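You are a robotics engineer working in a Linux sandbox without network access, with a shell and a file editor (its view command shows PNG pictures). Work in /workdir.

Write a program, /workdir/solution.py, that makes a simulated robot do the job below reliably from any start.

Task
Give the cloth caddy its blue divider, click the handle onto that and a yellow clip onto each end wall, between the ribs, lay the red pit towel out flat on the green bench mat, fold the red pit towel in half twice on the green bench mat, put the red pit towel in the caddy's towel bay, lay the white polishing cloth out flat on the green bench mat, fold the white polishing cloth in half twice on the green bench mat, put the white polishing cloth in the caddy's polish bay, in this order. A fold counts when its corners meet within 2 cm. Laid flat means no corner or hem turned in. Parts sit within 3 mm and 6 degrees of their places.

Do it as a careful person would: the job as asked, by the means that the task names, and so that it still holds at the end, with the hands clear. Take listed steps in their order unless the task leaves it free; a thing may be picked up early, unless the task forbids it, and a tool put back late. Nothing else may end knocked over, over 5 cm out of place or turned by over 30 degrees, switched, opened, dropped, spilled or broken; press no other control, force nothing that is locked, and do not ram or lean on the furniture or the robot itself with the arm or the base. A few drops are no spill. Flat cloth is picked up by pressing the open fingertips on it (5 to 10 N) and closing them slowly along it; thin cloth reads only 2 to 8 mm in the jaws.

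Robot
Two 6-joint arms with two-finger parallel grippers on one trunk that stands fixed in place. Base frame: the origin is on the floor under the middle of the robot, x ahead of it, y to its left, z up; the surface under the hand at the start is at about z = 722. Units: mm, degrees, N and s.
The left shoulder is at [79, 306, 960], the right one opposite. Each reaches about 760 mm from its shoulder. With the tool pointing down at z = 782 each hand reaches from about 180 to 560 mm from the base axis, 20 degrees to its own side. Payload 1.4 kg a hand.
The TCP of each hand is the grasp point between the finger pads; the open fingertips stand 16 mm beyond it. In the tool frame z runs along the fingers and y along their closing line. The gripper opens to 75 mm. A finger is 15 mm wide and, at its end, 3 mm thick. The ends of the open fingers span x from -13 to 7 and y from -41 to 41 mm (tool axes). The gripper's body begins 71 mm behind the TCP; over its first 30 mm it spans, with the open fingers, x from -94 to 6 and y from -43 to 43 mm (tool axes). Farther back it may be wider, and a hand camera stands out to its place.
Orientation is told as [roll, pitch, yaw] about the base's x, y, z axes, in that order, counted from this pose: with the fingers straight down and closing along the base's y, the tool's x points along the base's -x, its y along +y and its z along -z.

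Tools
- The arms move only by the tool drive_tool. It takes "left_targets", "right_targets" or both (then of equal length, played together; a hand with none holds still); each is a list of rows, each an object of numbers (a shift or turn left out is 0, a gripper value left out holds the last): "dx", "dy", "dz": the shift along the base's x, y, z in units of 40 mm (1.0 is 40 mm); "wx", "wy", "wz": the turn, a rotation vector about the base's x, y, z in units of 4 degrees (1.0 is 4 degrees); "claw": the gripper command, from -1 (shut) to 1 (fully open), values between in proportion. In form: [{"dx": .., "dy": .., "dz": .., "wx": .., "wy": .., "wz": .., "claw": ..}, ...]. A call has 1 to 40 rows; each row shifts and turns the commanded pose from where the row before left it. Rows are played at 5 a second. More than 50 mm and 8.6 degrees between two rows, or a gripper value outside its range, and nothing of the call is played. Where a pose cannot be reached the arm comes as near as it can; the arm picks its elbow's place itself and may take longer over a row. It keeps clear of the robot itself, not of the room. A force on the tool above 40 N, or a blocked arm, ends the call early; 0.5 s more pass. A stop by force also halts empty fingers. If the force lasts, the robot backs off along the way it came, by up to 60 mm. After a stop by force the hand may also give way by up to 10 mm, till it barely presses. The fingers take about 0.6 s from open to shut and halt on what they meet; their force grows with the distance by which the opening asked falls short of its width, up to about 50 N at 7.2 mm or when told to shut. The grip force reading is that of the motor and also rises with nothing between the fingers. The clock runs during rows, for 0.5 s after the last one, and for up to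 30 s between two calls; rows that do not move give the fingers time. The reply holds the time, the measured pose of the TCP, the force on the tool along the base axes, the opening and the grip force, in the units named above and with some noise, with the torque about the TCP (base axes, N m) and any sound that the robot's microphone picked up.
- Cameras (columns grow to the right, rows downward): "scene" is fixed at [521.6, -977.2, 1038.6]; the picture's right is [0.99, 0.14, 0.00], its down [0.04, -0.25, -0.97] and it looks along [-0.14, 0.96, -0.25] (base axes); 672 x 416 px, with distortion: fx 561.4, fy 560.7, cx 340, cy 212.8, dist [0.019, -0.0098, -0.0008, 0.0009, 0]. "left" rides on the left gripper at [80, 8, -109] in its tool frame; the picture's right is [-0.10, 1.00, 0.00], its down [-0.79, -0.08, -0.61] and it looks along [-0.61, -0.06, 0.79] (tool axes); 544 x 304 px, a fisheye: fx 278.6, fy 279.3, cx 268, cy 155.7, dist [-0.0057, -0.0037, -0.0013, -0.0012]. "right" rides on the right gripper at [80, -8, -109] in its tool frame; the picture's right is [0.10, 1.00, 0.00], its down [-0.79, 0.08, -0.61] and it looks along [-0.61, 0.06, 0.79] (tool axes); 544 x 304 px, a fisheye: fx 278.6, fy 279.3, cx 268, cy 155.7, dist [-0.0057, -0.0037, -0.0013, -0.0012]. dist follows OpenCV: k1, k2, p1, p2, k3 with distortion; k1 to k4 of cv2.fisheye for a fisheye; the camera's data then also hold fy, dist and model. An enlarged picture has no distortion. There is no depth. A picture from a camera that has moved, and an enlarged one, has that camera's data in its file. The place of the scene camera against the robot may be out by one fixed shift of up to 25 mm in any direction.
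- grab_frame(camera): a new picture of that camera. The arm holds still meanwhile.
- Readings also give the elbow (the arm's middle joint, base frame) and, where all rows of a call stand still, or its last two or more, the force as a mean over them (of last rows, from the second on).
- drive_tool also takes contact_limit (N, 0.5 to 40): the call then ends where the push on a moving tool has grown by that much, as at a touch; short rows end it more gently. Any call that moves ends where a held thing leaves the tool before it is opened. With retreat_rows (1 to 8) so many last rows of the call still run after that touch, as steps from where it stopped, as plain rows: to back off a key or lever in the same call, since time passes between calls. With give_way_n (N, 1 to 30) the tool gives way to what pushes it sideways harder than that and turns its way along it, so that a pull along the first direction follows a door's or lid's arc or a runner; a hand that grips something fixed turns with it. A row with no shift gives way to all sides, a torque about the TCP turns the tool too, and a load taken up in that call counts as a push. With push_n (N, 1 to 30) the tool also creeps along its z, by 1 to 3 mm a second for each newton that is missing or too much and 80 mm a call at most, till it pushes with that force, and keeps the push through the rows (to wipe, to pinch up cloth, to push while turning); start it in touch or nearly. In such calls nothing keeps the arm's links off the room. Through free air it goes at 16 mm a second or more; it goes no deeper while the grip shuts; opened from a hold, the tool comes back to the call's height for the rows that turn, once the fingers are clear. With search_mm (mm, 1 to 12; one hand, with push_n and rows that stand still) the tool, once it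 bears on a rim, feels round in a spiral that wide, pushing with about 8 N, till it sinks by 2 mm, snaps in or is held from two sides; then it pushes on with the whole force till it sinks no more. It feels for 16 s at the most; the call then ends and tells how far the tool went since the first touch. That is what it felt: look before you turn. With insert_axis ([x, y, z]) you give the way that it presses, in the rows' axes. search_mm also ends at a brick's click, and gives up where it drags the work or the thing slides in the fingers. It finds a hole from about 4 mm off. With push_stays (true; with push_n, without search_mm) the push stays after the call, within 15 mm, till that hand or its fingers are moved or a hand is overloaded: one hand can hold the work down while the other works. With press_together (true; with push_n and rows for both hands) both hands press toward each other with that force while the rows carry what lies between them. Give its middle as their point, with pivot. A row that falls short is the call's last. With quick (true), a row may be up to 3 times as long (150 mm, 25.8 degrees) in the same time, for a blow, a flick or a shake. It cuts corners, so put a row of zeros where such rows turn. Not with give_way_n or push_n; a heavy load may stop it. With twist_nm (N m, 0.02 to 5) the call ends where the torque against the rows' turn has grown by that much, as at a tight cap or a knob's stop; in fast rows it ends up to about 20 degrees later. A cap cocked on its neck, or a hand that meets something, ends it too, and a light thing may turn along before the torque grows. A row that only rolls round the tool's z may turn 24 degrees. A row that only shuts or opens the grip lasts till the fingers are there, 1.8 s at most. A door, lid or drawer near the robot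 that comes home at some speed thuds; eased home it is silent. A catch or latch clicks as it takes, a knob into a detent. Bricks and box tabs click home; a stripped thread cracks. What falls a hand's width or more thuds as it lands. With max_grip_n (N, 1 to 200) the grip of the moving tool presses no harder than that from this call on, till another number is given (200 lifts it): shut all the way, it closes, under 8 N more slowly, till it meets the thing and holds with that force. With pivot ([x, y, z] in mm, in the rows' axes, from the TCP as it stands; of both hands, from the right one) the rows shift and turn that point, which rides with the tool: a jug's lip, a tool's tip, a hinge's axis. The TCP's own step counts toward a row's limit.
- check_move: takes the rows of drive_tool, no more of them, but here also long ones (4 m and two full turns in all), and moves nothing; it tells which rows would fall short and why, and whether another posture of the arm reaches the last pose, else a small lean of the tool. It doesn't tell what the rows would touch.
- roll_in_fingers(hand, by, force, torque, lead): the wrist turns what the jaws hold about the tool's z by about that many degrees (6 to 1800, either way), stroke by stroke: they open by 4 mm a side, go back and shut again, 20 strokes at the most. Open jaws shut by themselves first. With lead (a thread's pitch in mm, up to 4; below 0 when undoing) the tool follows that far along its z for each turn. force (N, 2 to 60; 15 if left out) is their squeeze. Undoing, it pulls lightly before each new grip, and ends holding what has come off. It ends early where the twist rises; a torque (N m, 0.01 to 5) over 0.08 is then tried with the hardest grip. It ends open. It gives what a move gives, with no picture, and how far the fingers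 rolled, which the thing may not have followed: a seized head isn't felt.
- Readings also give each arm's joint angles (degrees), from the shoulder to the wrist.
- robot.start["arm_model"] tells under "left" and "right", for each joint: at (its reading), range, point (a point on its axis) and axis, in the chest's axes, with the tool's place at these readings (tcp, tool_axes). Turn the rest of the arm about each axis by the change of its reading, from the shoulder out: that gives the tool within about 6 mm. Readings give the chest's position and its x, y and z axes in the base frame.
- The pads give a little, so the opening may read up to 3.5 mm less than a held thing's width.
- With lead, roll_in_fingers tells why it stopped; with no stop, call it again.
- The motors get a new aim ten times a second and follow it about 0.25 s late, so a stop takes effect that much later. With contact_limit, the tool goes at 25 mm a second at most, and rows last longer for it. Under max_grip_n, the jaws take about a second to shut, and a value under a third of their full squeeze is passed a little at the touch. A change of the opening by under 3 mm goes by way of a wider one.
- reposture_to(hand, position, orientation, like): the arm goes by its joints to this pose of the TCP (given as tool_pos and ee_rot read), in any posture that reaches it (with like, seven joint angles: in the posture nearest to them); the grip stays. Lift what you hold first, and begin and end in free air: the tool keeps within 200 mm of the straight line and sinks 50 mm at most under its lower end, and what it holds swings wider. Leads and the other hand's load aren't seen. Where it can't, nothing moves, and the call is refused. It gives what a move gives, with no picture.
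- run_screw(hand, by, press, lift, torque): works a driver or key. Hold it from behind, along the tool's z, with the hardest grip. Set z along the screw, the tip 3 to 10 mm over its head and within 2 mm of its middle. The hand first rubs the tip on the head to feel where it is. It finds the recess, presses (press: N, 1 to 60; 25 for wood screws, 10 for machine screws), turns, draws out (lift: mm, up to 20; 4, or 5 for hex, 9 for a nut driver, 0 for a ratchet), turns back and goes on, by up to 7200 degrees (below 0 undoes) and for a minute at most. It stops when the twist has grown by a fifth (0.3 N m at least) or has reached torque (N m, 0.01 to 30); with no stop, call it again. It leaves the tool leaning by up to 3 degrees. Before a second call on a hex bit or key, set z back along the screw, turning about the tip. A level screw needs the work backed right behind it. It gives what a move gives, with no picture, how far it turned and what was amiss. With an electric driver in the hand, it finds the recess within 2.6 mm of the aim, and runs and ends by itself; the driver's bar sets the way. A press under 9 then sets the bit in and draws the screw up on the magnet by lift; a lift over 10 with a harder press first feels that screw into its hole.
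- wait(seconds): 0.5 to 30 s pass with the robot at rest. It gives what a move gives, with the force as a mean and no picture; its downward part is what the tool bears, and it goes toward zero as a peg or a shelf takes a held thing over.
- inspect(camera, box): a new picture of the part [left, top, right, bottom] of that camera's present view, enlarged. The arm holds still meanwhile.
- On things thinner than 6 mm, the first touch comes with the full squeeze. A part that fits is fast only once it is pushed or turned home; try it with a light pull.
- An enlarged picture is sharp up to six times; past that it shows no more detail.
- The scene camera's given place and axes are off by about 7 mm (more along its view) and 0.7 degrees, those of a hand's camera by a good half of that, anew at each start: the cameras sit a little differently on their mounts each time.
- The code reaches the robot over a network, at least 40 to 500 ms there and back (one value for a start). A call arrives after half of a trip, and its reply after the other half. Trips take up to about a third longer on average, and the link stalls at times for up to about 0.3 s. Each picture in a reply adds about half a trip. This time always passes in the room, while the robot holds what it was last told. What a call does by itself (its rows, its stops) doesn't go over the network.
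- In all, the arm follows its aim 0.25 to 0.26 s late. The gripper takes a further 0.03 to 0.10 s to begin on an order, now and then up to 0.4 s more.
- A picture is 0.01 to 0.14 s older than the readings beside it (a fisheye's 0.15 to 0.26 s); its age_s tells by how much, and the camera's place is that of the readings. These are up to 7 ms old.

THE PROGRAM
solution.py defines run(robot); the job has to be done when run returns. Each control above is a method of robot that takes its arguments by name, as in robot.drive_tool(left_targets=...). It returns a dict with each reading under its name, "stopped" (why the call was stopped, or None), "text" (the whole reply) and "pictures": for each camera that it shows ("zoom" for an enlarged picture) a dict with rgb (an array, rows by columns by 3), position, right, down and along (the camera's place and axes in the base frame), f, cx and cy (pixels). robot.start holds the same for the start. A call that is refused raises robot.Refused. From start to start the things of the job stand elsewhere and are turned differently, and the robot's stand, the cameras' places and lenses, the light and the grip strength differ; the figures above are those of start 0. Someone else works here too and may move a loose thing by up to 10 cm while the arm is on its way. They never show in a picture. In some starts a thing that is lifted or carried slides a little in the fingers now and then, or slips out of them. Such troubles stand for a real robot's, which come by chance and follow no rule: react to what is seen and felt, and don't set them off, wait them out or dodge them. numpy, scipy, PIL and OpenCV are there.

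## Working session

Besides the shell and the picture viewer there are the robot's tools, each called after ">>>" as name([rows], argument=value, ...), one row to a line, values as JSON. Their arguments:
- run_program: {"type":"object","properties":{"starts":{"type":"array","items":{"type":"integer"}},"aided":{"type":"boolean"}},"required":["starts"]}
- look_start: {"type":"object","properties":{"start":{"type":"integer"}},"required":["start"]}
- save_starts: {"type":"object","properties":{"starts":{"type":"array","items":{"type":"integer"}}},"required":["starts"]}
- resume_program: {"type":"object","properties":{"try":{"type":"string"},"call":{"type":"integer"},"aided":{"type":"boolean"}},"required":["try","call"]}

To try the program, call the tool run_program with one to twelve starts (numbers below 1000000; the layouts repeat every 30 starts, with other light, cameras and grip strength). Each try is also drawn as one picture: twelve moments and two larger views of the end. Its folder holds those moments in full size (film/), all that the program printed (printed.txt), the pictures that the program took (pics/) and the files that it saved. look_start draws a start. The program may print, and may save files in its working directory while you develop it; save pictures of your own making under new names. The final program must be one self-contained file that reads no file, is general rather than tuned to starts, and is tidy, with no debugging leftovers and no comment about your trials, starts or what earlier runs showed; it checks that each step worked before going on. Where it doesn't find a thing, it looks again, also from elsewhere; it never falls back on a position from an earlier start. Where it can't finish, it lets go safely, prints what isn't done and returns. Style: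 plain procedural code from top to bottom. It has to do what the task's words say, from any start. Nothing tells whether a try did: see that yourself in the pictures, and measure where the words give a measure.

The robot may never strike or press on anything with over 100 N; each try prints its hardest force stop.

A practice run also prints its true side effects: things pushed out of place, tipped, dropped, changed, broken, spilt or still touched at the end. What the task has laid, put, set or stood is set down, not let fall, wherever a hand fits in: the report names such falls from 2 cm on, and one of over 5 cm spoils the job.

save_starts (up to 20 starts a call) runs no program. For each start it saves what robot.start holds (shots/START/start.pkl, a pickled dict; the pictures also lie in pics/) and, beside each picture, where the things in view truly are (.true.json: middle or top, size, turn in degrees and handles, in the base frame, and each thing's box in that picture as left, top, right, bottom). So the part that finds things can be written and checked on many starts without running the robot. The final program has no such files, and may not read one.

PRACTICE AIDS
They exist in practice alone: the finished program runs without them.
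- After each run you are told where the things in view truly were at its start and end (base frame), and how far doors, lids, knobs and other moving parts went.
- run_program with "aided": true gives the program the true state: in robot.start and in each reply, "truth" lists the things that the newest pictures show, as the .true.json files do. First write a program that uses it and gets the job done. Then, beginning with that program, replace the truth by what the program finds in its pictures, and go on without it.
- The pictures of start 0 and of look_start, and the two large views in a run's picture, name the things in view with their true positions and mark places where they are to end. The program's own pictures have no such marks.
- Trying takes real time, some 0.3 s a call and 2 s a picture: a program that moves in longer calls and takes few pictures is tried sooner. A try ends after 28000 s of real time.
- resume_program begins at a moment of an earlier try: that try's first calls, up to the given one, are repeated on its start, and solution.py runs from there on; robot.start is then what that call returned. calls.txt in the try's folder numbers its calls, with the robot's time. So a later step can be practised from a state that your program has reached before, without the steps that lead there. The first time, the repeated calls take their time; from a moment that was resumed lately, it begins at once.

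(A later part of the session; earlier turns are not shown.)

View /workdir/v/a.png

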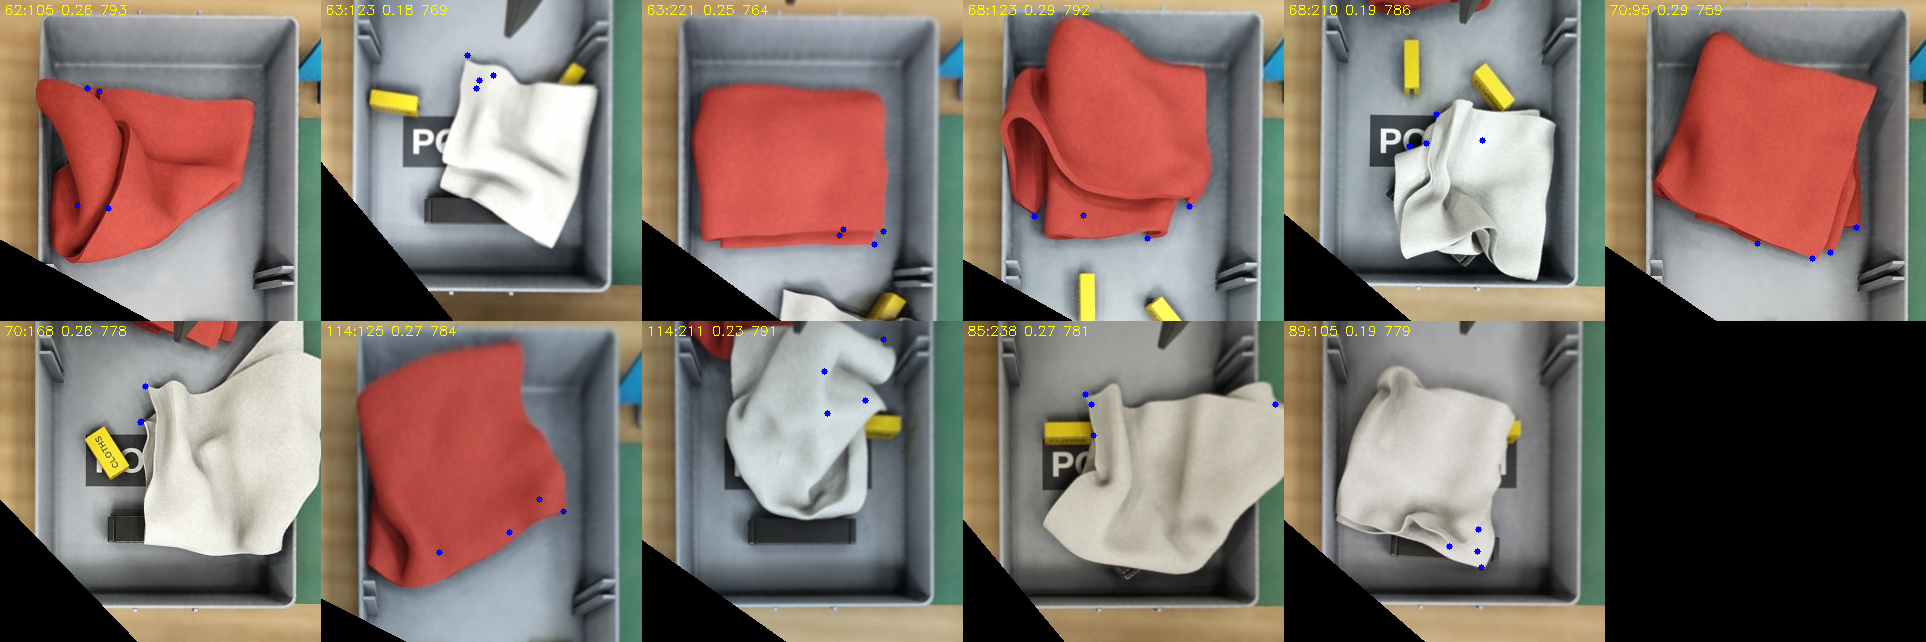

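```bash
cd /workdir && ls src && wc -l src/*.py && cat src/d_cloth.py | head -420
```

```text
a_motion.py
b_vision.py
c_parts.py
d_cloth.py
dbg.py
e10.py
e2.py
e3.py
e4.py
e5.py
e6.py
e7.py
e8.py
e9.py
p0_base.py
y_begin.py
   470 src/a_motion.py
   410 src/b_vision.py
   461 src/c_parts.py
   740 src/d_cloth.py
   102 src/dbg.py
    52 src/e10.py
    92 src/e2.py
    30 src/e3.py
     6 src/e4.py
    27 src/e5.py
    25 src/e6.py
    55 src/e7.py
    63 src/e8.py
    18 src/e9.py
    98 src/p0_base.py
    11 src/y_begin.py
  2660 total
# ---------------------------------------------------------------- seeing cloth

CELL = 1.5  # the size of a pixel in a cloth's map
EAST, NORTH = np.array([1.0, 0.0, 0.0]), np.array([0.0, 1.0, 0.0])
V = dict(span=42, beyond=0, force=6, press=2, share=1, inset=22, bias=0.4)
TOWEL = {'name': 'red pit towel', 'colour': 'red', 'side': 260.0, 'layer': 6.0, 'bay': 'towel'}
POLISHER = {'name': 'white polishing cloth', 'colour': 'white', 'side': 258.0, 'layer': 2.0, 'bay': 'polish'}


def on_mat(x, y, height=0.0):
    return place(frame('mat'), [x, y, MAT_TOP + height])


def work_spot():
    """The place on the mat for the middle of an open cloth, where both hands reach it best."""
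    return on_mat(np.clip(418 - frame('mat')[0][0], -24, 24), 8)


def cloth_evidence(view, cloth, grid):
    """Above zero where the line of sight to a point of a grid meets the cloth."""
    evidence = sample(tint(view, cloth['colour']), project(view, grid))
    behind = sight_crossing(view, grid, TABLE)
    evidence[local(frame('mat'), behind)[..., 0] < -MAT[0] / 2 - 28] = -1
    evidence[over_caddy(view, grid, RIM, 9) | over_caddy(view, grid, TABLE, 7)] = -1
    if cloth['colour'] == 'white':
        evidence[sample(np.float32(cover(view, place(S['holder'][0], box_corners(S['holder'][1])))), project(view, grid)) > 0] = -1
    return evidence


def map_cloth(view, cloth, centre):
    """The cloth as a view shows it from above: its outline, its area and each point's depth inside it. None if it isn't there."""
    grid = ground(centre, 330, CELL)
    evidence = cloth_evidence(view, cloth, grid)
    wood = np.uint8((sample(tint(view, 'wood'), project(view, grid)) > 0) | (sample(tint(view, 'green'), project(view, grid)) > 0))
    wood = cv2.morphologyEx(wood, cv2.MORPH_OPEN, np.ones((7, 7)))
    if not wood.any():
        return None
    bench = cv2.fillConvexPoly(np.zeros_like(wood), cv2.convexHull(cv2.findNonZero(wood)), 1)
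    mask = cv2.morphologyEx(np.uint8(evidence > 0) * bench, cv2.MORPH_OPEN, cv2.getStructuringElement(cv2.MORPH_CROSS, (3, 3)))
    contours = cv2.findContours(cv2.morphologyEx(mask, cv2.MORPH_CLOSE, np.ones((5, 5))), cv2.RETR_EXTERNAL, cv2.CHAIN_APPROX_NONE)[0]
    contour = max(contours, key=cv2.contourArea, default=None)
    if contour is None or cv2.contourArea(contour) * CELL ** 2 < 0.1 * cloth['side'] ** 2:
        return None
    mask = cv2.drawContours(np.zeros_like(mask), [contour], 0, 1, -1)
    outline = grid[contour[::-1, 0, 1], contour[::-1, 0, 0]]
    outline = (np.roll(outline, 1, 0) + 2 * outline + np.roll(outline, -1, 0)) / 4
    run = np.r_[0, np.cumsum(length(np.diff(outline, axis=0)))]
    outline = np.column_stack([np.interp(np.arange(run[-1]), run, axis) for axis in outline.T])
    unseen = cv2.dilate(np.uint8(np.isnan(evidence)), np.ones((5, 5)))
    light = cv2.GaussianBlur(np.log(np.nan_to_num(sample(view['rgb'].sum(2), project(view, grid))) + 10), (0, 0), 0.7)
    return {'grid': grid, 'depth': cv2.distanceTransform(mask, cv2.DIST_L2, 5) * CELL, 'outline': outline, 'view': view,
            'creases': cv2.morphologyEx(light, cv2.MORPH_BLACKHAT, np.ones((7, 7))),
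            'middle': grid[mask > 0].mean(0), 'open': mask.sum() * (CELL / cloth['side']) ** 2, 'whole': (unseen & mask).sum() < 12}


def depth_at(shape, points):
    cells = np.clip(((points - shape['grid'][0, 0])[..., :2] / CELL).round().astype(int), 0, len(shape['grid']) - 1)
    return shape['depth'][cells[..., 1], cells[..., 0]]


def see_cloth(cloth, near, layers=1):
    """Maps the cloth from above with the right camera, searching the bench for it if need be."""
    for centre in [near, on_mat(70, -250), on_mat(0, 0), on_mat(230, -120), on_mat(-60, -280)]:
        shape = None
        for height in (435 - 45 * layers, 420, 460):
            park('left')
            travel('right', sight_pose('right', centre, height, slant=0.13), 75)
            stagger()
            view = look('right', BELOW)
            loosen('mat', 0.5)
            locate(view, 7, ('mat',), 0.4)
            shape = map_cloth(view, cloth, at_height(centre, MAT_TOP + 1 + layers * cloth['layer'] / 2))
            if not shape or shape['whole'] and length((shape['middle'] - centre) * FLAT) < 110:
                break
            centre = at_height(shape['middle'], MAT_TOP)
        if shape:
            note_shape(cloth, shape)
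            return shape
    raise RuntimeError(f"the {cloth['name']} was not found")


def bends(outline, reach):
    """By how much the outline turns at each point, judged over a length to either side."""
    before, after = outline - np.roll(outline, reach, 0), np.roll(outline, -reach, 0) - outline
    return wrap(bearing(after.T) - bearing(before.T))


def cloth_tips(shape):
    """The outline's points, each with how much it looks like one of the cloth's own corners, from 0 to 1."""
    outline = shape['outline']
    near, far = bends(outline, 8), bends(outline, 26)
    strength, found = near + far, []
    for index in np.argsort(-strength):
        if strength[index] < 65 or len(found) == 7:
            break
        if all(abs(wrap(index - tip['index'], len(outline))) > 24 for tip in found):
            creases = shape['creases'][(length(shape['grid'] - outline[index]) < 50) & (shape['depth'] > 5)]
            roughness = np.sqrt(creases @ creases / (len(creases) + 1))
            odds = np.exp(0.063 * min(near[index], 85) - 0.02 * abs(far[index] - 90) - 5) / (roughness + 0.01) ** 0.65
            found.append({'index': index, 'point': outline[index], 'likeness': odds / (1 + odds),
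                          'inward': unit(outline[index - 26] + outline[(index + 26) % len(outline)] - 2 * outline[index])})
    return found


def four_sides(shape, ahead=EAST):
    """The corners of the four-sided figure that best follows the outline, and how far the outline strays from it.

    Facing ahead, the corners run: far left, near left, near right, far right."""
    outline = shape['outline']
    corners = np.c_[cv2.boxPoints(cv2.minAreaRect(np.float32(outline[:, :2]))), [MAT_TOP] * 4]
    corners = corners[np.argsort(bearing((corners - corners.mean(0)).T))]
    corners = max((np.roll(corners, shift, 0) for shift in range(4)), key=lambda order: unit(order[0] - order[1]) @ ahead)
    for _ in range(3):
        ways = np.roll(corners, -1, 0) - corners
        across = np.cross(unit(ways)[:, None], outline - corners[:, None])[..., 2]
        along = ((outline - corners[:, None]) * ways[:, None]).sum(2) / length(ways)[:, None] ** 2
        lines = []
        for side in range(4):
            points = outline[(np.abs(across).argmin(0) == side) & (np.abs(along[side] - 0.5) < 0.42), :2]
            if len(points) < 10:
                return corners, np.inf
            dx, dy, x, y = cv2.fitLine(np.float32(points), cv2.DIST_HUBER, 0, 0.01, 0.01)[:, 0]
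            lines.append([dy, -dx, dx * y - dy * x])
        crossings = np.cross(np.roll(lines, 1, 0), lines).astype(float)
        if np.abs(crossings[:, 2]).min() < 0.5:
            return corners, np.inf
        corners = np.c_[crossings[:, :2] / crossings[:, 2:], [MAT_TOP] * 4]
    blunt = length((outline - corners[:, None]) * FLAT).min(1).max()
    return corners, max(np.abs(across).min(0).max(), 0.7 * blunt)


def outermost(shape, corners):
    """The points of the outline that reach farthest toward the corners of a four-sided figure."""
    outward = unit(corners - np.roll(corners, 1, 0)) + unit(corners - np.roll(corners, -1, 0))
    return shape['outline'][(shape['outline'] @ outward.T).argmax(0)]


def sides_of(corners):
    return length(np.roll(corners, -1, 0) - corners)


# ---------------------------------------------------------------- holding cloth

def obstacles():
    return caddy_walls() + fitted_parts() + [S['holder']]


def strain(hand, pose, shape, boxes):
    """A cost that grows as a pose nears the arm's limits, the robot's trunk or a thing on the bench. Also gives the arm's balls."""
    balls, points = balls_at(hand, pose), place(pose, shape)
    room = clearance(points, boxes) if points[:, 2].min() < TABLE + 90 else 99
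    return max(0, 3 - reserve(hand, pose)) ** 2 + max(0, 14 - trunk_room(balls)) ** 2 + 4 * max(0, 7 - room) ** 2, balls


def crowding(left, right):
    return (np.maximum(0, 26 - arms_apart(left, right)) ** 3).sum(axis=(-1, -2)) ** (2 / 3) / 3


def upper_hand(hand, gap):
    points = hand_points(hand, gap)
    return points[points[:, 2] < 2][::2]


def touches(hand, inner, outer):
    """The ways to set the open fingertips down on two points, each with its cost."""
    gap, found = length(outer - inner) - 3, []
    shape, boxes = upper_hand(hand, gap), obstacles()
    for side in (1, -1):
        across = side * unit(outer - inner)
        down = unit(across * across[2] - UP)
        for tilt in (0, 12, 22, 30, 36, 40, 44, 48, 52, -12, -24):
            rotation = turn(-tilt * across) @ np.column_stack([np.cross(across, down), across, down])
            pose = (inner + outer) / 2 - rotation @ TIP, rotation
            if reserve(hand, pose) > -6:
                cost, balls = strain(hand, pose, shape, boxes)
                if cost < 90:
                    found.append({'hand': hand, 'inner': inner, 'outer': outer, 'side': side, 'pose': pose, 'gap': gap,
                                  'cost': cost / 20 + max(tilt, -2 * tilt) / 30, 'balls': balls + (inner - outer) * [0.6, 0.6, 0]})
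    return found


def best_pair(lefts, rights):
    """The cheapest pinch for each hand such that the arms stay apart, and their cost."""
    if not lefts or not rights:
        return np.inf, None
    lefts, rights = (sorted(found, key=lambda pinch: pinch['cost'])[:70] for found in (lefts, rights))
    balls, costs = np.array([pinch['balls'] for pinch in rights]), np.array([pinch['cost'] for pinch in rights])
    gaps = np.array([arms_apart(pinch['balls'], balls).min(axis=(1, 2)) for pinch in lefts])
    costs = np.where(gaps > 12, (np.maximum(0, 45 - gaps) / 14) ** 2 + costs + [[pinch['cost']] for pinch in lefts], np.inf)
    left, right = np.unravel_index(costs.argmin(), costs.shape)
    return costs.min(), [lefts[left], rights[right]] if costs.min() < np.inf else None


def roomy(ends, gap=24, now=True):
    """Poses with the fingertips at the given points, turned from the given rotations as far as makes room. Also gives the strain left."""
    poses = {hand: leaning(hand, *ends[hand]) for hand in ends}
    shapes, boxes = {hand: upper_hand(hand, max(gap, S['claw'][hand])) for hand in ends}, obstacles()
    states = {hand: strain(hand, poses[hand], shapes[hand], boxes) if hand in ends else (0, balls_at(hand, goal(hand) if now else parking(hand))) for hand in SIDE}
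    cost = states['left'][0] + states['right'][0] + crowding(states['left'][1], states['right'][1])
    for _ in range(30):
        best = cost - 2, None, None
        for hand in ends if cost > 4 else ():
            for axis in np.r_[np.eye(3), -np.eye(3)]:
                pose = pivoted(poses[hand], ends[hand][0], 4 * axis)
                trial = dict(states, **{hand: strain(hand, pose, shapes[hand], boxes)})
                total = trial['left'][0] + trial['right'][0] + crowding(trial['left'][1], trial['right'][1])
                if total < best[0]:
                    best = total, dict(poses, **{hand: pose}), trial
        if not best[1]:
            break
        cost, poses, states = best
    return poses, cost


def carry_cloth(ends, step=35, claw=None, push=None):
    """Queues straight moves of the fingertips to points; each hand takes up the given rotation as nearly as it can."""
    last, _ = roomy(ends)
    count = max(rows_needed(hand, last[hand], step) for hand in ends)
    longest = max(len(queue) for queue in S['queue'].values())
    for hand in ends:
        pause(hand, longest - len(S['queue'][hand]))
    for rest in range(count, 0, -1):
        poses = last if rest == 1 else roomy({hand: (((rest - 1) * place(goal(hand), TIP) + ends[hand][0]) / rest,
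                                                     pose_at(hand, ((rest - 1) * S['goal'][hand] + joints_for(hand, last[hand])) / rest)[1]) for hand in ends})[0]
        for hand, pose in poses.items():
            plan(hand, pose, None if claw is None else S['claw'][hand] + (claw - S['claw'][hand]) / rest, rows=1,
                 push=None if push is None else S['push'][hand] + (push - S['push'][hand]) / rest)


def shift_hands(hands, shift, step=35, **options):
    carry_cloth({hand: (place(goal(hand), TIP) + shift, goal(hand)[1]) for hand in hands}, step, **options)


def has_cloth(hand):
    return 1.3 < opening(hand) < 30 and S['reply'][hand + '_grasp_force'] > 4


def approach(pinches):
    """Brings the open hands over their pinches, and a hand that has none out of the way. Tells whether they got there."""
    poses = {pinch['hand']: pinch['pose'] for pinch in pinches}
    apart = {hand: pivoted(raised(pose, 105), arm_base(hand), 7 * SIDE[hand] * (len(poses) - 1) * UP) for hand, pose in poses.items()}
    ends = {hand: (place(pose, TIP), pose[1]) for hand, pose in apart.items()}
    above = roomy(ends)[0] if len(ends) == 2 else {hand: leaning(hand, *end) for hand, end in ends.items()}
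    for pinch in pinches:
        travel(pinch['hand'], above[pinch['hand']], pinch['gap'])
    for hand in SIDE.keys() - poses.keys():
        park(hand)
    stagger()
    for height, step in ((66, 30), (26, 22), (12, 8)):
        carry_cloth({hand: (place(pose, TIP) + height * UP, pose[1]) for hand, pose in poses.items()}, step)
    plan_together({hand: raised(pose, 10) for hand, pose in poses.items()})
    return play()


def press_on(pinches, exact):
    """Queues setting the fingertips down on the cloth, from just over their places."""
    for pinch in pinches:
        hand, pose = pinch['hand'], pinch['pose']
        if exact:
            hover(hand, pose, 8)
            line_up(hand, pose, tolerance=1.1)
        else:
            plan(hand, shifted(pose, 0.6 * (place(pose, TIP) - tips(hand)).clip(-6, 6) * FLAT), rows=2)
    for pinch in pinches:
        hand, level = pinch['hand'], place(pinch['pose'], TIP)[2]
        if exact:
            dip(hand, tips(hand)[2] - level, 2)
        plan(hand, raised(goal(hand), 0.6 * (MAT_TOP - level)), rows=2, push=-pinch.get('force', V['force']) * UP)


def pinch_up(pinches, exact=False):
    """Presses the open fingertips on the cloth, closes them along it and lifts a little. Tells whether every hand has cloth."""
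    todo = pinches if approach(pinches) else []
    for again in (False, True) if todo else ():
        if again:
            todo = [dict(pinch, force=9, pose=shifted(pinch['pose'], 5 * pinch['inward'])) for pinch in todo]
            for pinch in todo:
                plan(pinch['hand'], claw=min(75, pinch['gap'] + 14), rows=2)
                plan(pinch['hand'], raised(pinch['pose'], 22), rows=2)
            play()
        press_on(todo, exact)
        for pinch in todo:
            hand = pinch['hand']
            plan(hand, shifted(goal(hand), pinch['shift'] * (pinch['inner'] - pinch['outer']) * FLAT / 2), 0, rows=int(3 + todo[0]['gap'] / 8))
            pause(hand, 2)
        play()
        note_pinch('shut', todo)
        for pinch in todo:
            relax(pinch['hand'])
            plan(pinch['hand'], raised(goal(pinch['hand']), 16), rows=2)
        play()
        note_pinch('lifted', todo)
        todo = [pinch for pinch in pinches if not has_cloth(pinch['hand'])]
        if not todo:
            return True
    drop_cloth([pinch['hand'] for pinch in pinches])
    return False


def drop_cloth(hands, gap=26, away=np.zeros(3)):
    """Opens hands that hold cloth close over the bench, brushes the pinched-up ridge over along a way, and lifts them."""
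    for hand in hands:
        plan(hand, claw=max(gap, opening(hand) + 14 * has_cloth(hand)), rows=2)
        pause(hand, 1)
    shift_hands(hands, 0.7 * away, 10)
    shift_hands(hands, 0.3 * away + 14 * UP, 12)
    shift_hands(hands, 50 * UP, 26)
    if not play():
        shift_hands(hands, 50 * UP, 20)
        play()


def put_back(hands):
    """Lowers whatever cloth hangs from the hands onto the mat and lets go."""
    middle = np.mean([tips(hand) for hand in hands], 0)
    holding = np.mean([tips(hand) for hand in hands if has_cloth(hand)] or [middle], 0)
    shift_hands(hands, at_height(work_spot() + [-40, 0, 0], max(middle[2], MAT_TOP + 200)) - (middle + holding) / 2, 25)
    play()
    shift_hands(hands, (MAT_TOP + 45 - min(tips(hand)[2] for hand in hands)) * UP, 25)
    play()
    drop_cloth(hands, 40)


def carried(hands):
    """Runs the queued carrying. If it is cut short, sets the cloth down on the mat and tells so."""
    if play():
        return True
    put_back(hands)
    return False


def upright(rotation):
    """The rotation with its lean taken out."""
    return turn(unit(np.cross(rotation[:, 2], -UP)) * np.degrees(np.arccos(np.clip(-rotation[2, 2], -1, 1)))) @ rotation


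def lay(ends, way, drop, drag):
    """Lays cloth that hangs by a drop down along a way, so that the fingertips end as given (point, rotation)."""
    for back, height, step in ((drop + drag, drop + 30, 35), (drop + drag, drop + 16, 5), (drop + drag - 60, drop - 22, 22), (30, 42, 26), (0, 0, 16)):
        carry_cloth({hand: (at_height(point - way * back, max(MAT_TOP + height, point[2])), rotation) for hand, (point, rotation) in ends.items()}, step)
    return carried(list(ends))


def smooth_out(pinches, way, level):
    """Undoes pinches that have been brought just over their places: the fingers open along the cloth."""
    hands, gap = [pinch['hand'] for pinch in pinches], min(75, max(pinch['gap'] for pinch in pinches) + 6) if V['share'] > 0 else 36
    note_held('placed', pinches)
    carry_cloth({hand: (at_height(place(goal(hand), TIP), level + 4 * (not V['press'])), goal(hand)[1]) for hand in hands}, 7, push=-V['press'] * UP)
    outward = {pinch['hand']: goal(pinch['hand'])[1][:, 1] * pinch['side'] * FLAT for pinch in pinches}
    carry_cloth({hand: (place(goal(hand), TIP) + (out - 2 * min(0, out @ way) * way) * V['share'] * gap / 2, goal(hand)[1]) for hand, out in outward.items()}, 5, claw=gap)
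    shift_hands(hands, 5 * UP, push=np.zeros(3))
    drop_cloth(hands, gap)


# ---------------------------------------------------------------- laying cloth out flat

def pinch_point(shape, target, across, margin):
    """The point nearest to a target at which both open fingertips stand on the cloth, or None."""
    points = ground(at_height(target, MAT_TOP), 39 + length(across), CELL).reshape(-1, 3)
    points = points[np.minimum(depth_at(shape, points + across), depth_at(shape, points - across)) >= margin]
    return points[length(points - target).argmin()] if len(points) else None


def tip_pinches(hand, shape, tip):
    """The ways for a hand to pinch up a tip of the cloth. The jaws close along a hem: a pinch along the diagonal kinks a corner."""
    found = []
    for angle in range(-75, 91, 15):
        across = yaw(angle) @ tip['inward'] * V['span'] / 2
        point = pinch_point(shape, tip['point'], across, 7)
        for pinch in [] if point is None else touches(hand, point + across, point - across - V['beyond'] * unit(across)):
            found.append(dict(pinch, tip=tip['point'], inward=tip['inward'], shift=min(1, 1.4 * np.cos(np.radians(angle))),
                              cost=pinch['cost'] + (length(point - tip['point']) - V['span'] / 2 + 18) / 15 + max(0, 30 - abs(angle)) / 8))
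    return found


def cheapest(cloth, pinches):
    if not pinches:
        raise RuntimeError(f"the {cloth['name']} lies out of reach")
    return min(pinches, key=lambda pinch: pinch['cost'])


def pull_in(cloth, shape):
    """Draws the cloth's nearest corner onto the mat, where the left hand reaches it."""
    pinch = cheapest(cloth, [dict(pinch, cost=pinch['cost'] - 5 * tip['likeness'] - pinch['shift'] + length(tip['point'] - on_mat(0, 400)) / 25)
                             for tip in cloth_tips(shape) for pinch in tip_pinches('right', shape, tip)])
    target = on_mat(np.clip(local(frame('mat'), pinch['inner'])[0] / 2 - 65, -80, 50), 20, 14)
    way = unit((target - pinch['inner']) * FLAT)
    rotation = yaw(np.clip(wrap(bearing(way) - bearing(-pinch['inward'])), -60, 60)) @ upright(pinch['pose'][1])
    if pinch_up([pinch]):
        shift_hands(['right'], 25 * UP + 25 * way)
        carry_cloth({'right': (target - 30 * way + 15 * UP, rotation)}, 30)
        carry_cloth({'right': (target, rotation)}, 16)
        if carried(['right']):
            smooth_out([pinch], way, MAT_TOP + 3)


def drag_out(cloth, shape):
    """Lifts the cloth by one tip with the right hand and trails it out across the mat. A corner hangs lowest and lands first."""
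    pinch = cheapest(cloth, [dict(pinch, cost=pinch['cost'] - 4 * tip['likeness'] - pinch['shift'] - length(tip['point'] - shape['middle']) / 25)
                             for tip in cloth_tips(shape) for pinch in tip_pinches('right', shape, tip)])
    if not pinch_up([pinch]):
        return
    way = frame('mat')[1] @ yaw(-38)[:, 0]
    rotation = yaw(wrap(bearing(way) - bearing(pinch['inward']), 180)) @ upright(pinch['pose'][1])
    carry_cloth({'right': (at_height((pinch['tip'] + shape['middle']) / 2, MAT_TOP + 290), upright(pinch['pose'][1]))})
    if lay({'right': (work_spot() + 175 * way + 18 * UP, rotation)}, way, 1.41 * cloth['side'] - 50, 10):
        drop_cloth(['right'], 36, 22 * way)


def hem_merit(cloth, shape, tips_seen, first, second):
    """How likely two tips are to be the ends of one hem, and how clean and long that is."""
    count, apart = len(shape['outline']), length(first['point'] - second['point'])
    arc, share = wrap(second['index'] - first['index'], count), apart / cloth['side']
    between = sum(tip['likeness'] for tip in tips_seen if 0 < wrap(tip['index'] - first['index'], count) / arc < 1)
    corners = first['likeness'] * second['likeness'] + 0.25 * max(first['likeness'], second['likeness'])
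    return corners * np.interp(share, [0.3, 0.9, 0.99, 1.05, 1.2, 1.5], [0.25, 0.75, 1, 1, 0.1, 0.05]) / (between + min(abs(arc) / apart, 2))


def choose_corners(cloth, shape):
    """The pinches on the two tips that are likeliest to be the ends of one hem, or None."""
```

```bash
cd /workdir && cat src/d_cloth.py | tail -n +421
```

```text
    tips_seen = cloth_tips(shape)
    note_tips(cloth, tips_seen)
    pairs = [(hem_merit(cloth, shape, tips_seen, left, right), left, right) for left in tips_seen for right in tips_seen
             if length(left['point'] - right['point']) > 95 and abs(wrap(bearing(left['point'] - right['point']) - 110)) < 100]
    best, ways = (0.02, None), {}
    for merit, left, right in sorted(pairs, key=lambda pair: -pair[0]):
        if merit <= best[0]:
            break
        line, options = unit(left['point'] - right['point']), []
        for hand, tip in zip(SIDE, (left, right)):
            if (hand, tip['index']) not in ways:
                ways[hand, tip['index']] = tip_pinches(hand, shape, tip)
            options.append([])
            for pinch in ways[hand, tip['index']]:
                spin = wrap(bearing(-pinch['pose'][1][:, 0]) + 90 - bearing(line) - outward(hand, work_spot() + 115 * SIDE[hand] * NORTH))
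                options[-1].append(dict(pinch, cost=pinch['cost'] + 4 * (pinch['pose'][1][:, 1] @ line) ** 2 + max(0, abs(spin) - 102) / 15))
        cost, pinches = best_pair(*options)
        merit *= np.exp(-max(0, cost - 4) / 14) if pinches else 0
        if merit > best[0]:
            best = merit, pinches
            note('pair', merit, cost, left['id'], right['id'])
    return best[1]


def stretch(middle, rotations, width, widest):
    """Draws the hands apart until the cloth between them is taut. Gives their distance then."""
    across = frame('mat')[1][:, 1]
    for _ in range(9):
        width = min(width + 26, widest)
        carry_cloth({hand: (middle + SIDE[hand] * across * width / 2, rotations[hand]) for hand in SIDE}, 9)
        play()
        apart = length(tips('left') - tips('right'))
        if apart < width - 11 or width == widest or not all(has_cloth(hand) for hand in SIDE):
            break
    return apart


def spread(cloth, shape, pinches):
    """Lifts the cloth by two tips, stretches it between the hands and lays it on the mat, the same side up. Gives the way it was laid."""
    left, right = (pinch['tip'] for pinch in pinches)
    ahead, across = frame('mat')[1][:, 0], frame('mat')[1][:, 1]
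    swing = yaw(bearing(across) - bearing(left - right))
    away = swing @ (pinches[0]['inward'] + pinches[1]['inward']) @ ahead < -0.2
    way = ahead if away else -ahead
    if not pinch_up(pinches):
        return way
    rotations = {pinch['hand']: swing @ pinch['pose'][1] for pinch in pinches}
    width, slack = length(tips('left') - tips('right')), cloth['side'] - length(left - right)
    if shape['open'] > 0.7 and slack < 12:
        width += min(slack, 4)
    else:
        width, middle = max(120, width - 8), work_spot() - 30 * way + 280 * UP
        shift_hands(SIDE, np.clip(shape['middle'] - (left + right) / 2, -50, 50) * FLAT + 130 * UP)
        carry_cloth({hand: (middle + SIDE[hand] * across * width / 2, rotations[hand]) for hand in SIDE})
        width = stretch(middle, rotations, width, cloth['side'] + 30) - 2
    inset = np.mean([abs(swing @ (pinch['inner'] - pinch['tip']) @ ahead) for pinch in pinches])
    note('spread', width, inset, 'away', away, round(bearing(left - right)))
    if not all(has_cloth(hand) for hand in SIDE):
        put_back(list(SIDE))
    elif width < cloth['side'] + 6:
        middle = on_mat(np.clip((455 if away else 378) - frame('mat')[0][0], -28, 28), 5, 14)
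        ends = {hand: (middle + way * (cloth['side'] / 2 - inset - 10) + SIDE[hand] * across * width / 2, rotations[hand]) for hand in SIDE}
        if lay(ends, way, cloth['side'] - inset, 65):
            smooth_out(pinches, way, MAT_TOP + 3)
    else:
        ends = {hand: (work_spot() + yaw(15) @ (SIDE[hand] * across * width / 2 - 60 * ahead) + 22 * UP, yaw(15) @ rotations[hand]) for hand in SIDE}
        if lay(ends, -yaw(15) @ ahead, 0.8 * cloth['side'], 30):
            drop_cloth(list(SIDE), 36, -12 * ahead)
    return way


def wipes(hand, start, end):
    """The ways to press the shut fingertips on a point and draw them to another, each with its cost."""
    found, shape, boxes = [], upper_hand(hand, 0), obstacles()
    for angle in outward(hand, start) + np.array([0, 45, 70, 90, 110, 135]):
        for touch in touches(hand, start - 2 * yaw(angle)[:, 0], start + 2 * yaw(angle)[:, 0]):
            cost, _ = strain(hand, shifted(touch['pose'], end - start), shape, boxes)
            found += [dict(touch, end=end, cost=touch['cost'] + min(cost, 300) / 30)]
    return found


def draw_along(starts, ends):
    """Presses on the cloth at two points and draws it along the mat; where the hands don't fit side by side, one does it in the middle."""
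    _, pair = min((best_pair(wipes('left', starts[left], ends[left]), wipes('right', starts[1 - left], ends[1 - left]))
                   for left in (0, 1) if (starts[left] - starts[1 - left]) @ [-0.4, 1, 0] >= 0), key=lambda option: option[0])
    pair = pair or sorted(wipes('right', starts.mean(0), ends.mean(0)), key=lambda touch: touch['cost'])[:1]
    hands = [touch['hand'] for touch in pair]
    note_wipe(pair)
    if pair and approach(pair):
        shift_hands(hands, -10 * UP, 5, push=-3.5 * UP)
        carry_cloth({touch['hand']: (touch['end'], goal(touch['hand'])[1]) for touch in pair}, 10)
        shift_hands(hands, 8 * UP, push=np.zeros(3))
        shift_hands(hands, 40 * UP, 25)
        play()


def shortfalls(cloth, shape):
    """The open cloth's corners, and for each side its outward direction and by how much it may be turned in."""
    outline = shape['outline']
    corners = outermost(shape, four_sides(shape)[0])
    angle = wrap(cv2.minAreaRect(np.float32(outline[:, :2]))[2], 90)
    normals = np.array([yaw(angle + quarter)[:, 0] for quarter in (90, 180, 270, 0)])
    reaches, marks = outline @ normals.T, length(outline - corners[:, None]).argmin(1)
    hems = [np.roll(reaches[:, side], -marks[side])[:(marks[(side + 1) % 4] - marks[side]) % len(outline) + 1] for side in range(4)]
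    narrowness = np.maximum(0, cloth['side'] - 2 - reaches.max(0) - np.roll(reaches.max(0), 2))
    return corners, normals, reaches.max(0) - [hem.min() for hem in hems] + narrowness


def room_beyond(shape, way):
    """How far the cloth can be drawn along a way before its hem leaves the mat or the hands' reach."""
    room = MAT[:2] @ np.abs(way[:2]) / 2 / np.abs(way[:2]).sum() + 4 - ((shape['outline'] - on_mat(0, 0)) @ way).max()
    return min(room, shape['outline'][:, 0].min() - 250) if way[0] < -0.7 else room


def pull_out(cloth, shape, side, least):
    """Draws the cloth by the corners of one side, at least so far and on toward the middle of the mat. That pulls ridges out."""
    corners, normals, _ = shortfalls(cloth, shape)
    corners, way = corners[[side, (side + 1) % 4]], frame('mat')[1] @ yaw(90 + 90 * side)[:, 0]
    starts = [pinch_point(shape, corner, np.zeros(3), 13) for corner in corners]
    if all(start is not None for start in starts):
        along, middle = np.cross(UP, way), corners.mean(0)
        off = work_spot() + way * cloth['side'] / 2 - middle
        shift = way * max(least, off @ way)
        shift += along * np.clip(off @ along, -length(shift) / 3, length(shift) / 3)
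        swing = yaw(np.clip(wrap(bearing(along) - bearing(corners[1] - corners[0])), -length(shift) / 4, length(shift) / 4))
        stretching = min(1.1, (cloth['side'] + 2) / length(corners[1] - corners[0]))
        draw_along(np.array(starts), at_height(middle, MAT_TOP) + shift + stretching * ((starts - middle) * FLAT) @ swing.T)


def push_in(shape, side, gap, distance):
    """Draws the cloth inward from behind a hem. That unrolls the hem if it is tucked under, and leaves a ridge to be pulled out."""
    corners = outermost(shape, four_sides(shape)[0])
    ends, others = corners[[side, (side + 1) % 4]], corners[[side - 1, side - 2]]
    inward = unit((others - ends).sum(0))
    starts = (ends + (gap + 42) * unit(others - ends) + 20 * unit(ends[::-1] - ends)) * FLAT + MAT_TOP * UP
    draw_along(starts, starts + distance * inward)


def tidy(cloth, shape, suspicion):
    """Works on the side of the open cloth that seems most turned in, and suspects that side less afterwards."""
    _, normals, gaps = shortfalls(cloth, shape)
    side = np.argmax(gaps + suspicion)
    distance, suspicion[side] = np.clip(1.6 * gaps[side] + 15, 30, 75), -8
    room = room_beyond(shape, -normals[side])
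    note('tidy', gaps, side, distance, room)
    if room > 0.8 * distance:
        pull_out(cloth, shape, (side + 2) % 4, min(room, distance + 10))
    else:
        push_in(shape, side, gaps[side], distance)
    shape = see_cloth(cloth, work_spot())
    if not lies_flat(cloth, shape):
        _, normals, gaps = shortfalls(cloth, shape)
        note('tidy back', gaps)
        pull_out(cloth, shape, side, min(gaps[side] + 20, room_beyond(shape, normals[side])))
        shape = see_cloth(cloth, work_spot())
    return shape


def unevenness(cloth, shape):
    """How far the outline is from that of the flat cloth: up to 1 with no corner or hem turned in."""
    corners, stray = four_sides(shape)
    points = outermost(shape, corners)
    sharpness = [max([bend for bend, point in zip(bends(shape['outline'], 12), shape['outline']) if length(point - corner) < 6]) for corner in points]
    note('uneven', sides_of(points), length(points[:2] - points[2:]), np.array(sharpness))
    return max((1 - shape['open']) / 0.05, stray / 11, (cloth['side'] - sides_of(points).min()) / 12, (90 - min(sharpness)) / 28)


def on_the_mat(shape):
    return (np.abs(local(frame('mat'), shape['outline'])[:, :2]) < MAT[:2] / 2 + 5).all()


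def lies_flat(cloth, shape):
    return shape['open'] > 0.9 and on_the_mat(shape) and unevenness(cloth, shape) < 1


def nearly_flat(cloth, shape):
    """Whether the cloth lies open and about square on the mat, so that drawing it along may do the rest."""
    if shape['open'] < 0.8 or length((shape['middle'] - on_mat(0, 0)) * FLAT) > 80:
        return False
    corners, normals, gaps = shortfalls(cloth, shape)
    return gaps.max() < 52 and abs(bearing(normals[3])) < 18 and four_sides(shape)[1] < 24


def lay_flat(cloth, shape):
    """Works on the cloth until it lies open and flat on the mat. Gives its map."""
    suspicion, tidied, stalled, before = np.zeros(4), 0, 0, 0
    for attempt in range(V['tries']):
        if lies_flat(cloth, shape):
            return shape
        note_attempt(attempt, shape)
        if tidied < 3 and nearly_flat(cloth, shape):
            shape, tidied = tidy(cloth, shape, suspicion), tidied + 1
            continue
        stalled = stalled + 1 if shape['open'] < min(before + 0.06, 0.62) else 0
        tidied, before, near = 0, shape['open'], work_spot()
        pinches = stalled < 2 and choose_corners(cloth, shape)
        if pinches:
            suspicion = np.array([0, 0, 0, 8] if spread(cloth, shape, pinches)[0] > 0 else [0, 8, 0, 0])
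        elif length(shape['middle'] - work_spot()) > 210:
            pull_in(cloth, shape)
            near, before = (2 * near + shape['middle']) / 3, 0
        else:
            drag_out(cloth, shape)
            before = 0
        shape = see_cloth(cloth, near)
    raise RuntimeError(f"the {cloth['name']} would not lie flat")


# ---------------------------------------------------------------- folding and stowing

def top_pinches(hand, point, jaws, span, slack, inward):
    """The ways to pinch up a ridge at a point, with the jaws closing about along a line. A leaning hand reaches in farther."""
    found = []
    for off in range(-slack, slack + 1, 10):
        half = yaw(off) @ jaws * span / 2
        for touch in touches(hand, point - half, point + half):
            shift = 8 * touch['pose'][1][:, 2] * FLAT
            found.append(dict(touch, pose=shifted(touch['pose'], shift), balls=touch['balls'] + shift + 1.2 * half,
                              cost=touch['cost'] + (off / 12) ** 2, inward=inward, shift=0))
    return found


def fold(cloth, shape, layers, ahead, middle, way):
    """Pinches up both ends of the middle line, lifts it till the halves hang together, and lays them down about a middle point.

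    Ahead: the direction across the fold now. Way: the direction in which the fold is to lead on the way down."""
    corners, _ = four_sides(shape, ahead)
    corners = outermost(shape, corners) if layers == 1 else corners
    ends = np.array([corners[0] + corners[1], corners[2] + corners[3]]) / 2
    line = unit(ends[0] - ends[1])
    ahead, thickness = np.cross(line, UP), layers * cloth['layer']
    swing = yaw(wrap(bearing(way) - bearing(ahead), 180))
    options = []
    for hand, end, inset in zip(SIDE, ends, (9, 11) if layers == 1 else (8, V['inset'])):
        end = end - V['bias'] * thickness * way @ swing  # the half that ends up below takes the longer way round
        inward, edge = -SIDE[hand] * line, shape['outline'][np.abs((shape['outline'] - end) @ ahead) < 35]
        edge = edge[(edge - shape['middle']) @ inward < 0]
        point = at_height(end + inward * (np.median((edge - end) @ inward) + inset), MAT_TOP + thickness)
        options.append(top_pinches(hand, point, ahead, V['span%d' % layers], 20, inward))
    cost, pinches = best_pair(*options)
    note('fold pair', cost)
    if not pinches or not pinch_up(pinches, True):
        return
    half, drop = length(tips('left') - tips('right')) / 2 + 1, cloth['side'] / 2 - pinches[0]['gap'] / 2 + 4
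    lead = middle + way * (drop - cloth['side'] / 4) + (8 + 2 * thickness) * UP
    shift_hands(SIDE, (drop - 10) * UP, 22)
    if lay({pinch['hand']: (lead + SIDE[pinch['hand']] * half * swing @ line, swing @ pinch['pose'][1]) for pinch in pinches}, way, drop + 3, 60):
        note_held('placed', pinches)
        drop_cloth(list(SIDE), 22 + 2 * thickness, 32 * way)


def edge_pinches(hand, point, inward, thickness):
    """The ways to pinch up all layers at a point of the outline."""
    outer = at_height(point + V['from'] * inward, MAT_TOP + thickness * (V['from'] > 0))
    inner = at_height(point + V['bite'] * inward, MAT_TOP + thickness * (1 if V['from'] > 0 else 0.45))
    return [dict(touch, inward=inward, shift=1, force=V['force4']) for touch in touches(hand, inner, outer)]


def fold_over(cloth, shape, way):
    """Pinches up the middle of a strip's end and carries it over to the other end."""
    corners, _ = four_sides(shape, way)
    start, target = (corners[1] + corners[2]) / 2, (corners[0] + corners[3]) / 2
    way = unit(target - start)
    start, target = start + 12 * np.cross(way, UP), target + 12 * np.cross(way, UP)
    pinch = cheapest(cloth, edge_pinches('right', start, way, 2 * cloth['layer']))
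    if not pinch_up([pinch]):
        return
    start, end = tips('right') - 14 * UP, target - V['bite'] * way + (22 + 2 * cloth['layer']) * UP
    for angle in np.radians([30, 60, 90, 120, 150, 180]):
        share = (1 - np.cos(angle)) / 2
        carry_cloth({'right': (start + share * (end - start) + 0.37 * length(end - start) * np.sin(angle) * UP,
                               turn(np.cross(UP, way) * 50 * share) @ upright(pinch['pose'][1]))}, 20)
    if carried(['right']):
        note_held('placed', [pinch])
        drop_cloth(['right'], away=40 * way)


def stow(cloth, shape, way, bay):
    """Pinches up the folded cloth by its loose edges and lays it into its bay. Way: from the last fold to the loose edges."""
    corners, _ = four_sides(shape, way)
    middle, options, thickness = corners.mean(0), [], 4 * cloth['layer']
    loose = V['loose']
    inward = unit(middle - corners[loose]) if V['stow'] == 'diag' else unit(corners[1] + corners[2] - corners[0] - corners[3])
    point = corners[loose] + 12 * inward * (V['from'] > 0) if V['stow'] == 'diag' else corners[loose] + V['at'] * unit(corners[3 - loose] - corners[loose])
    if V['stow'] == 'crease':
        point, inward = corners[1 + loose // 3] + V['at'] * unit(corners[3 - loose] - corners[loose]), -inward
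    for hand in SIDE:
        found = edge_pinches(hand, point, inward, thickness)
        for side in (1, -1):
            for pinch in sorted((pinch for pinch in found if pinch['side'] == side), key=lambda pinch: pinch['cost'])[:4:3]:
                for quarter in (0, 90, -90, 180):
                    swing = yaw(quarter + wrap(bearing(frame('caddy')[1][:, 0]) - bearing(corners[0] - corners[1]), 90))
                    end = bay + swing @ ((pinch['inner'] - middle) * FLAT) + (12 + 0.7 * thickness) * UP, swing @ pinch['pose'][1]
                    if length(turn_vector(leaning(hand, *end)[1] @ end[1].T)) < 50:
                        poses, cost = roomy({hand: end}, 50, False)
                        cost += length(turn_vector(end[1].T @ poses[hand][1]) * [1, 1, 2]) / 3
                        options.append((cost + abs(quarter) / 30 + 3 * pinch['cost'], pinch, end, -swing @ inward))
    if not options:
        raise RuntimeError(f"the folded {cloth['name']} lies out of reach")
    cost, pinch, (point, rotation), onward = min(options, key=lambda option: option[0])
    hand, drop = pinch['hand'], ((corners - pinch['inner']) @ inward).max()
    note('stow', cost, hand, onward, drop)
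    if not pinch_up([pinch]):
        return
    top = TABLE + drop + 110
    shift_hands([hand], 0.8 * drop * UP + 0.3 * drop * inward, 20)
    shift_hands([hand], (top - place(goal(hand), TIP)[2]) * UP)
    course = [(drop - 25, drop + 40, 20), (drop + 6, drop + 12, 14), (drop - 30, drop - 16, 14), (0, 0, 14)]
    if V['stow'] == 'crease':
        course = [(drop + 60, drop + 25, 20), (drop - 40, drop - 5, 14), (0, 0, 14)]
    carry_cloth({hand: (at_height(point - onward * course[0][0], top), rotation)}, 28)
    if not carried([hand]):
        return
    note_cloth(cloth, 'over bay')
    for back, height, step in course:
        carry_cloth({hand: (at_height(point - onward * (back - 22 * (V['share'] < 0) * (back == 0)), max(FLOOR + height, point[2])), rotation)}, step)
    play()
    smooth_out([pinch], onward, FLOOR + 2 + 0.5 * thickness)
```

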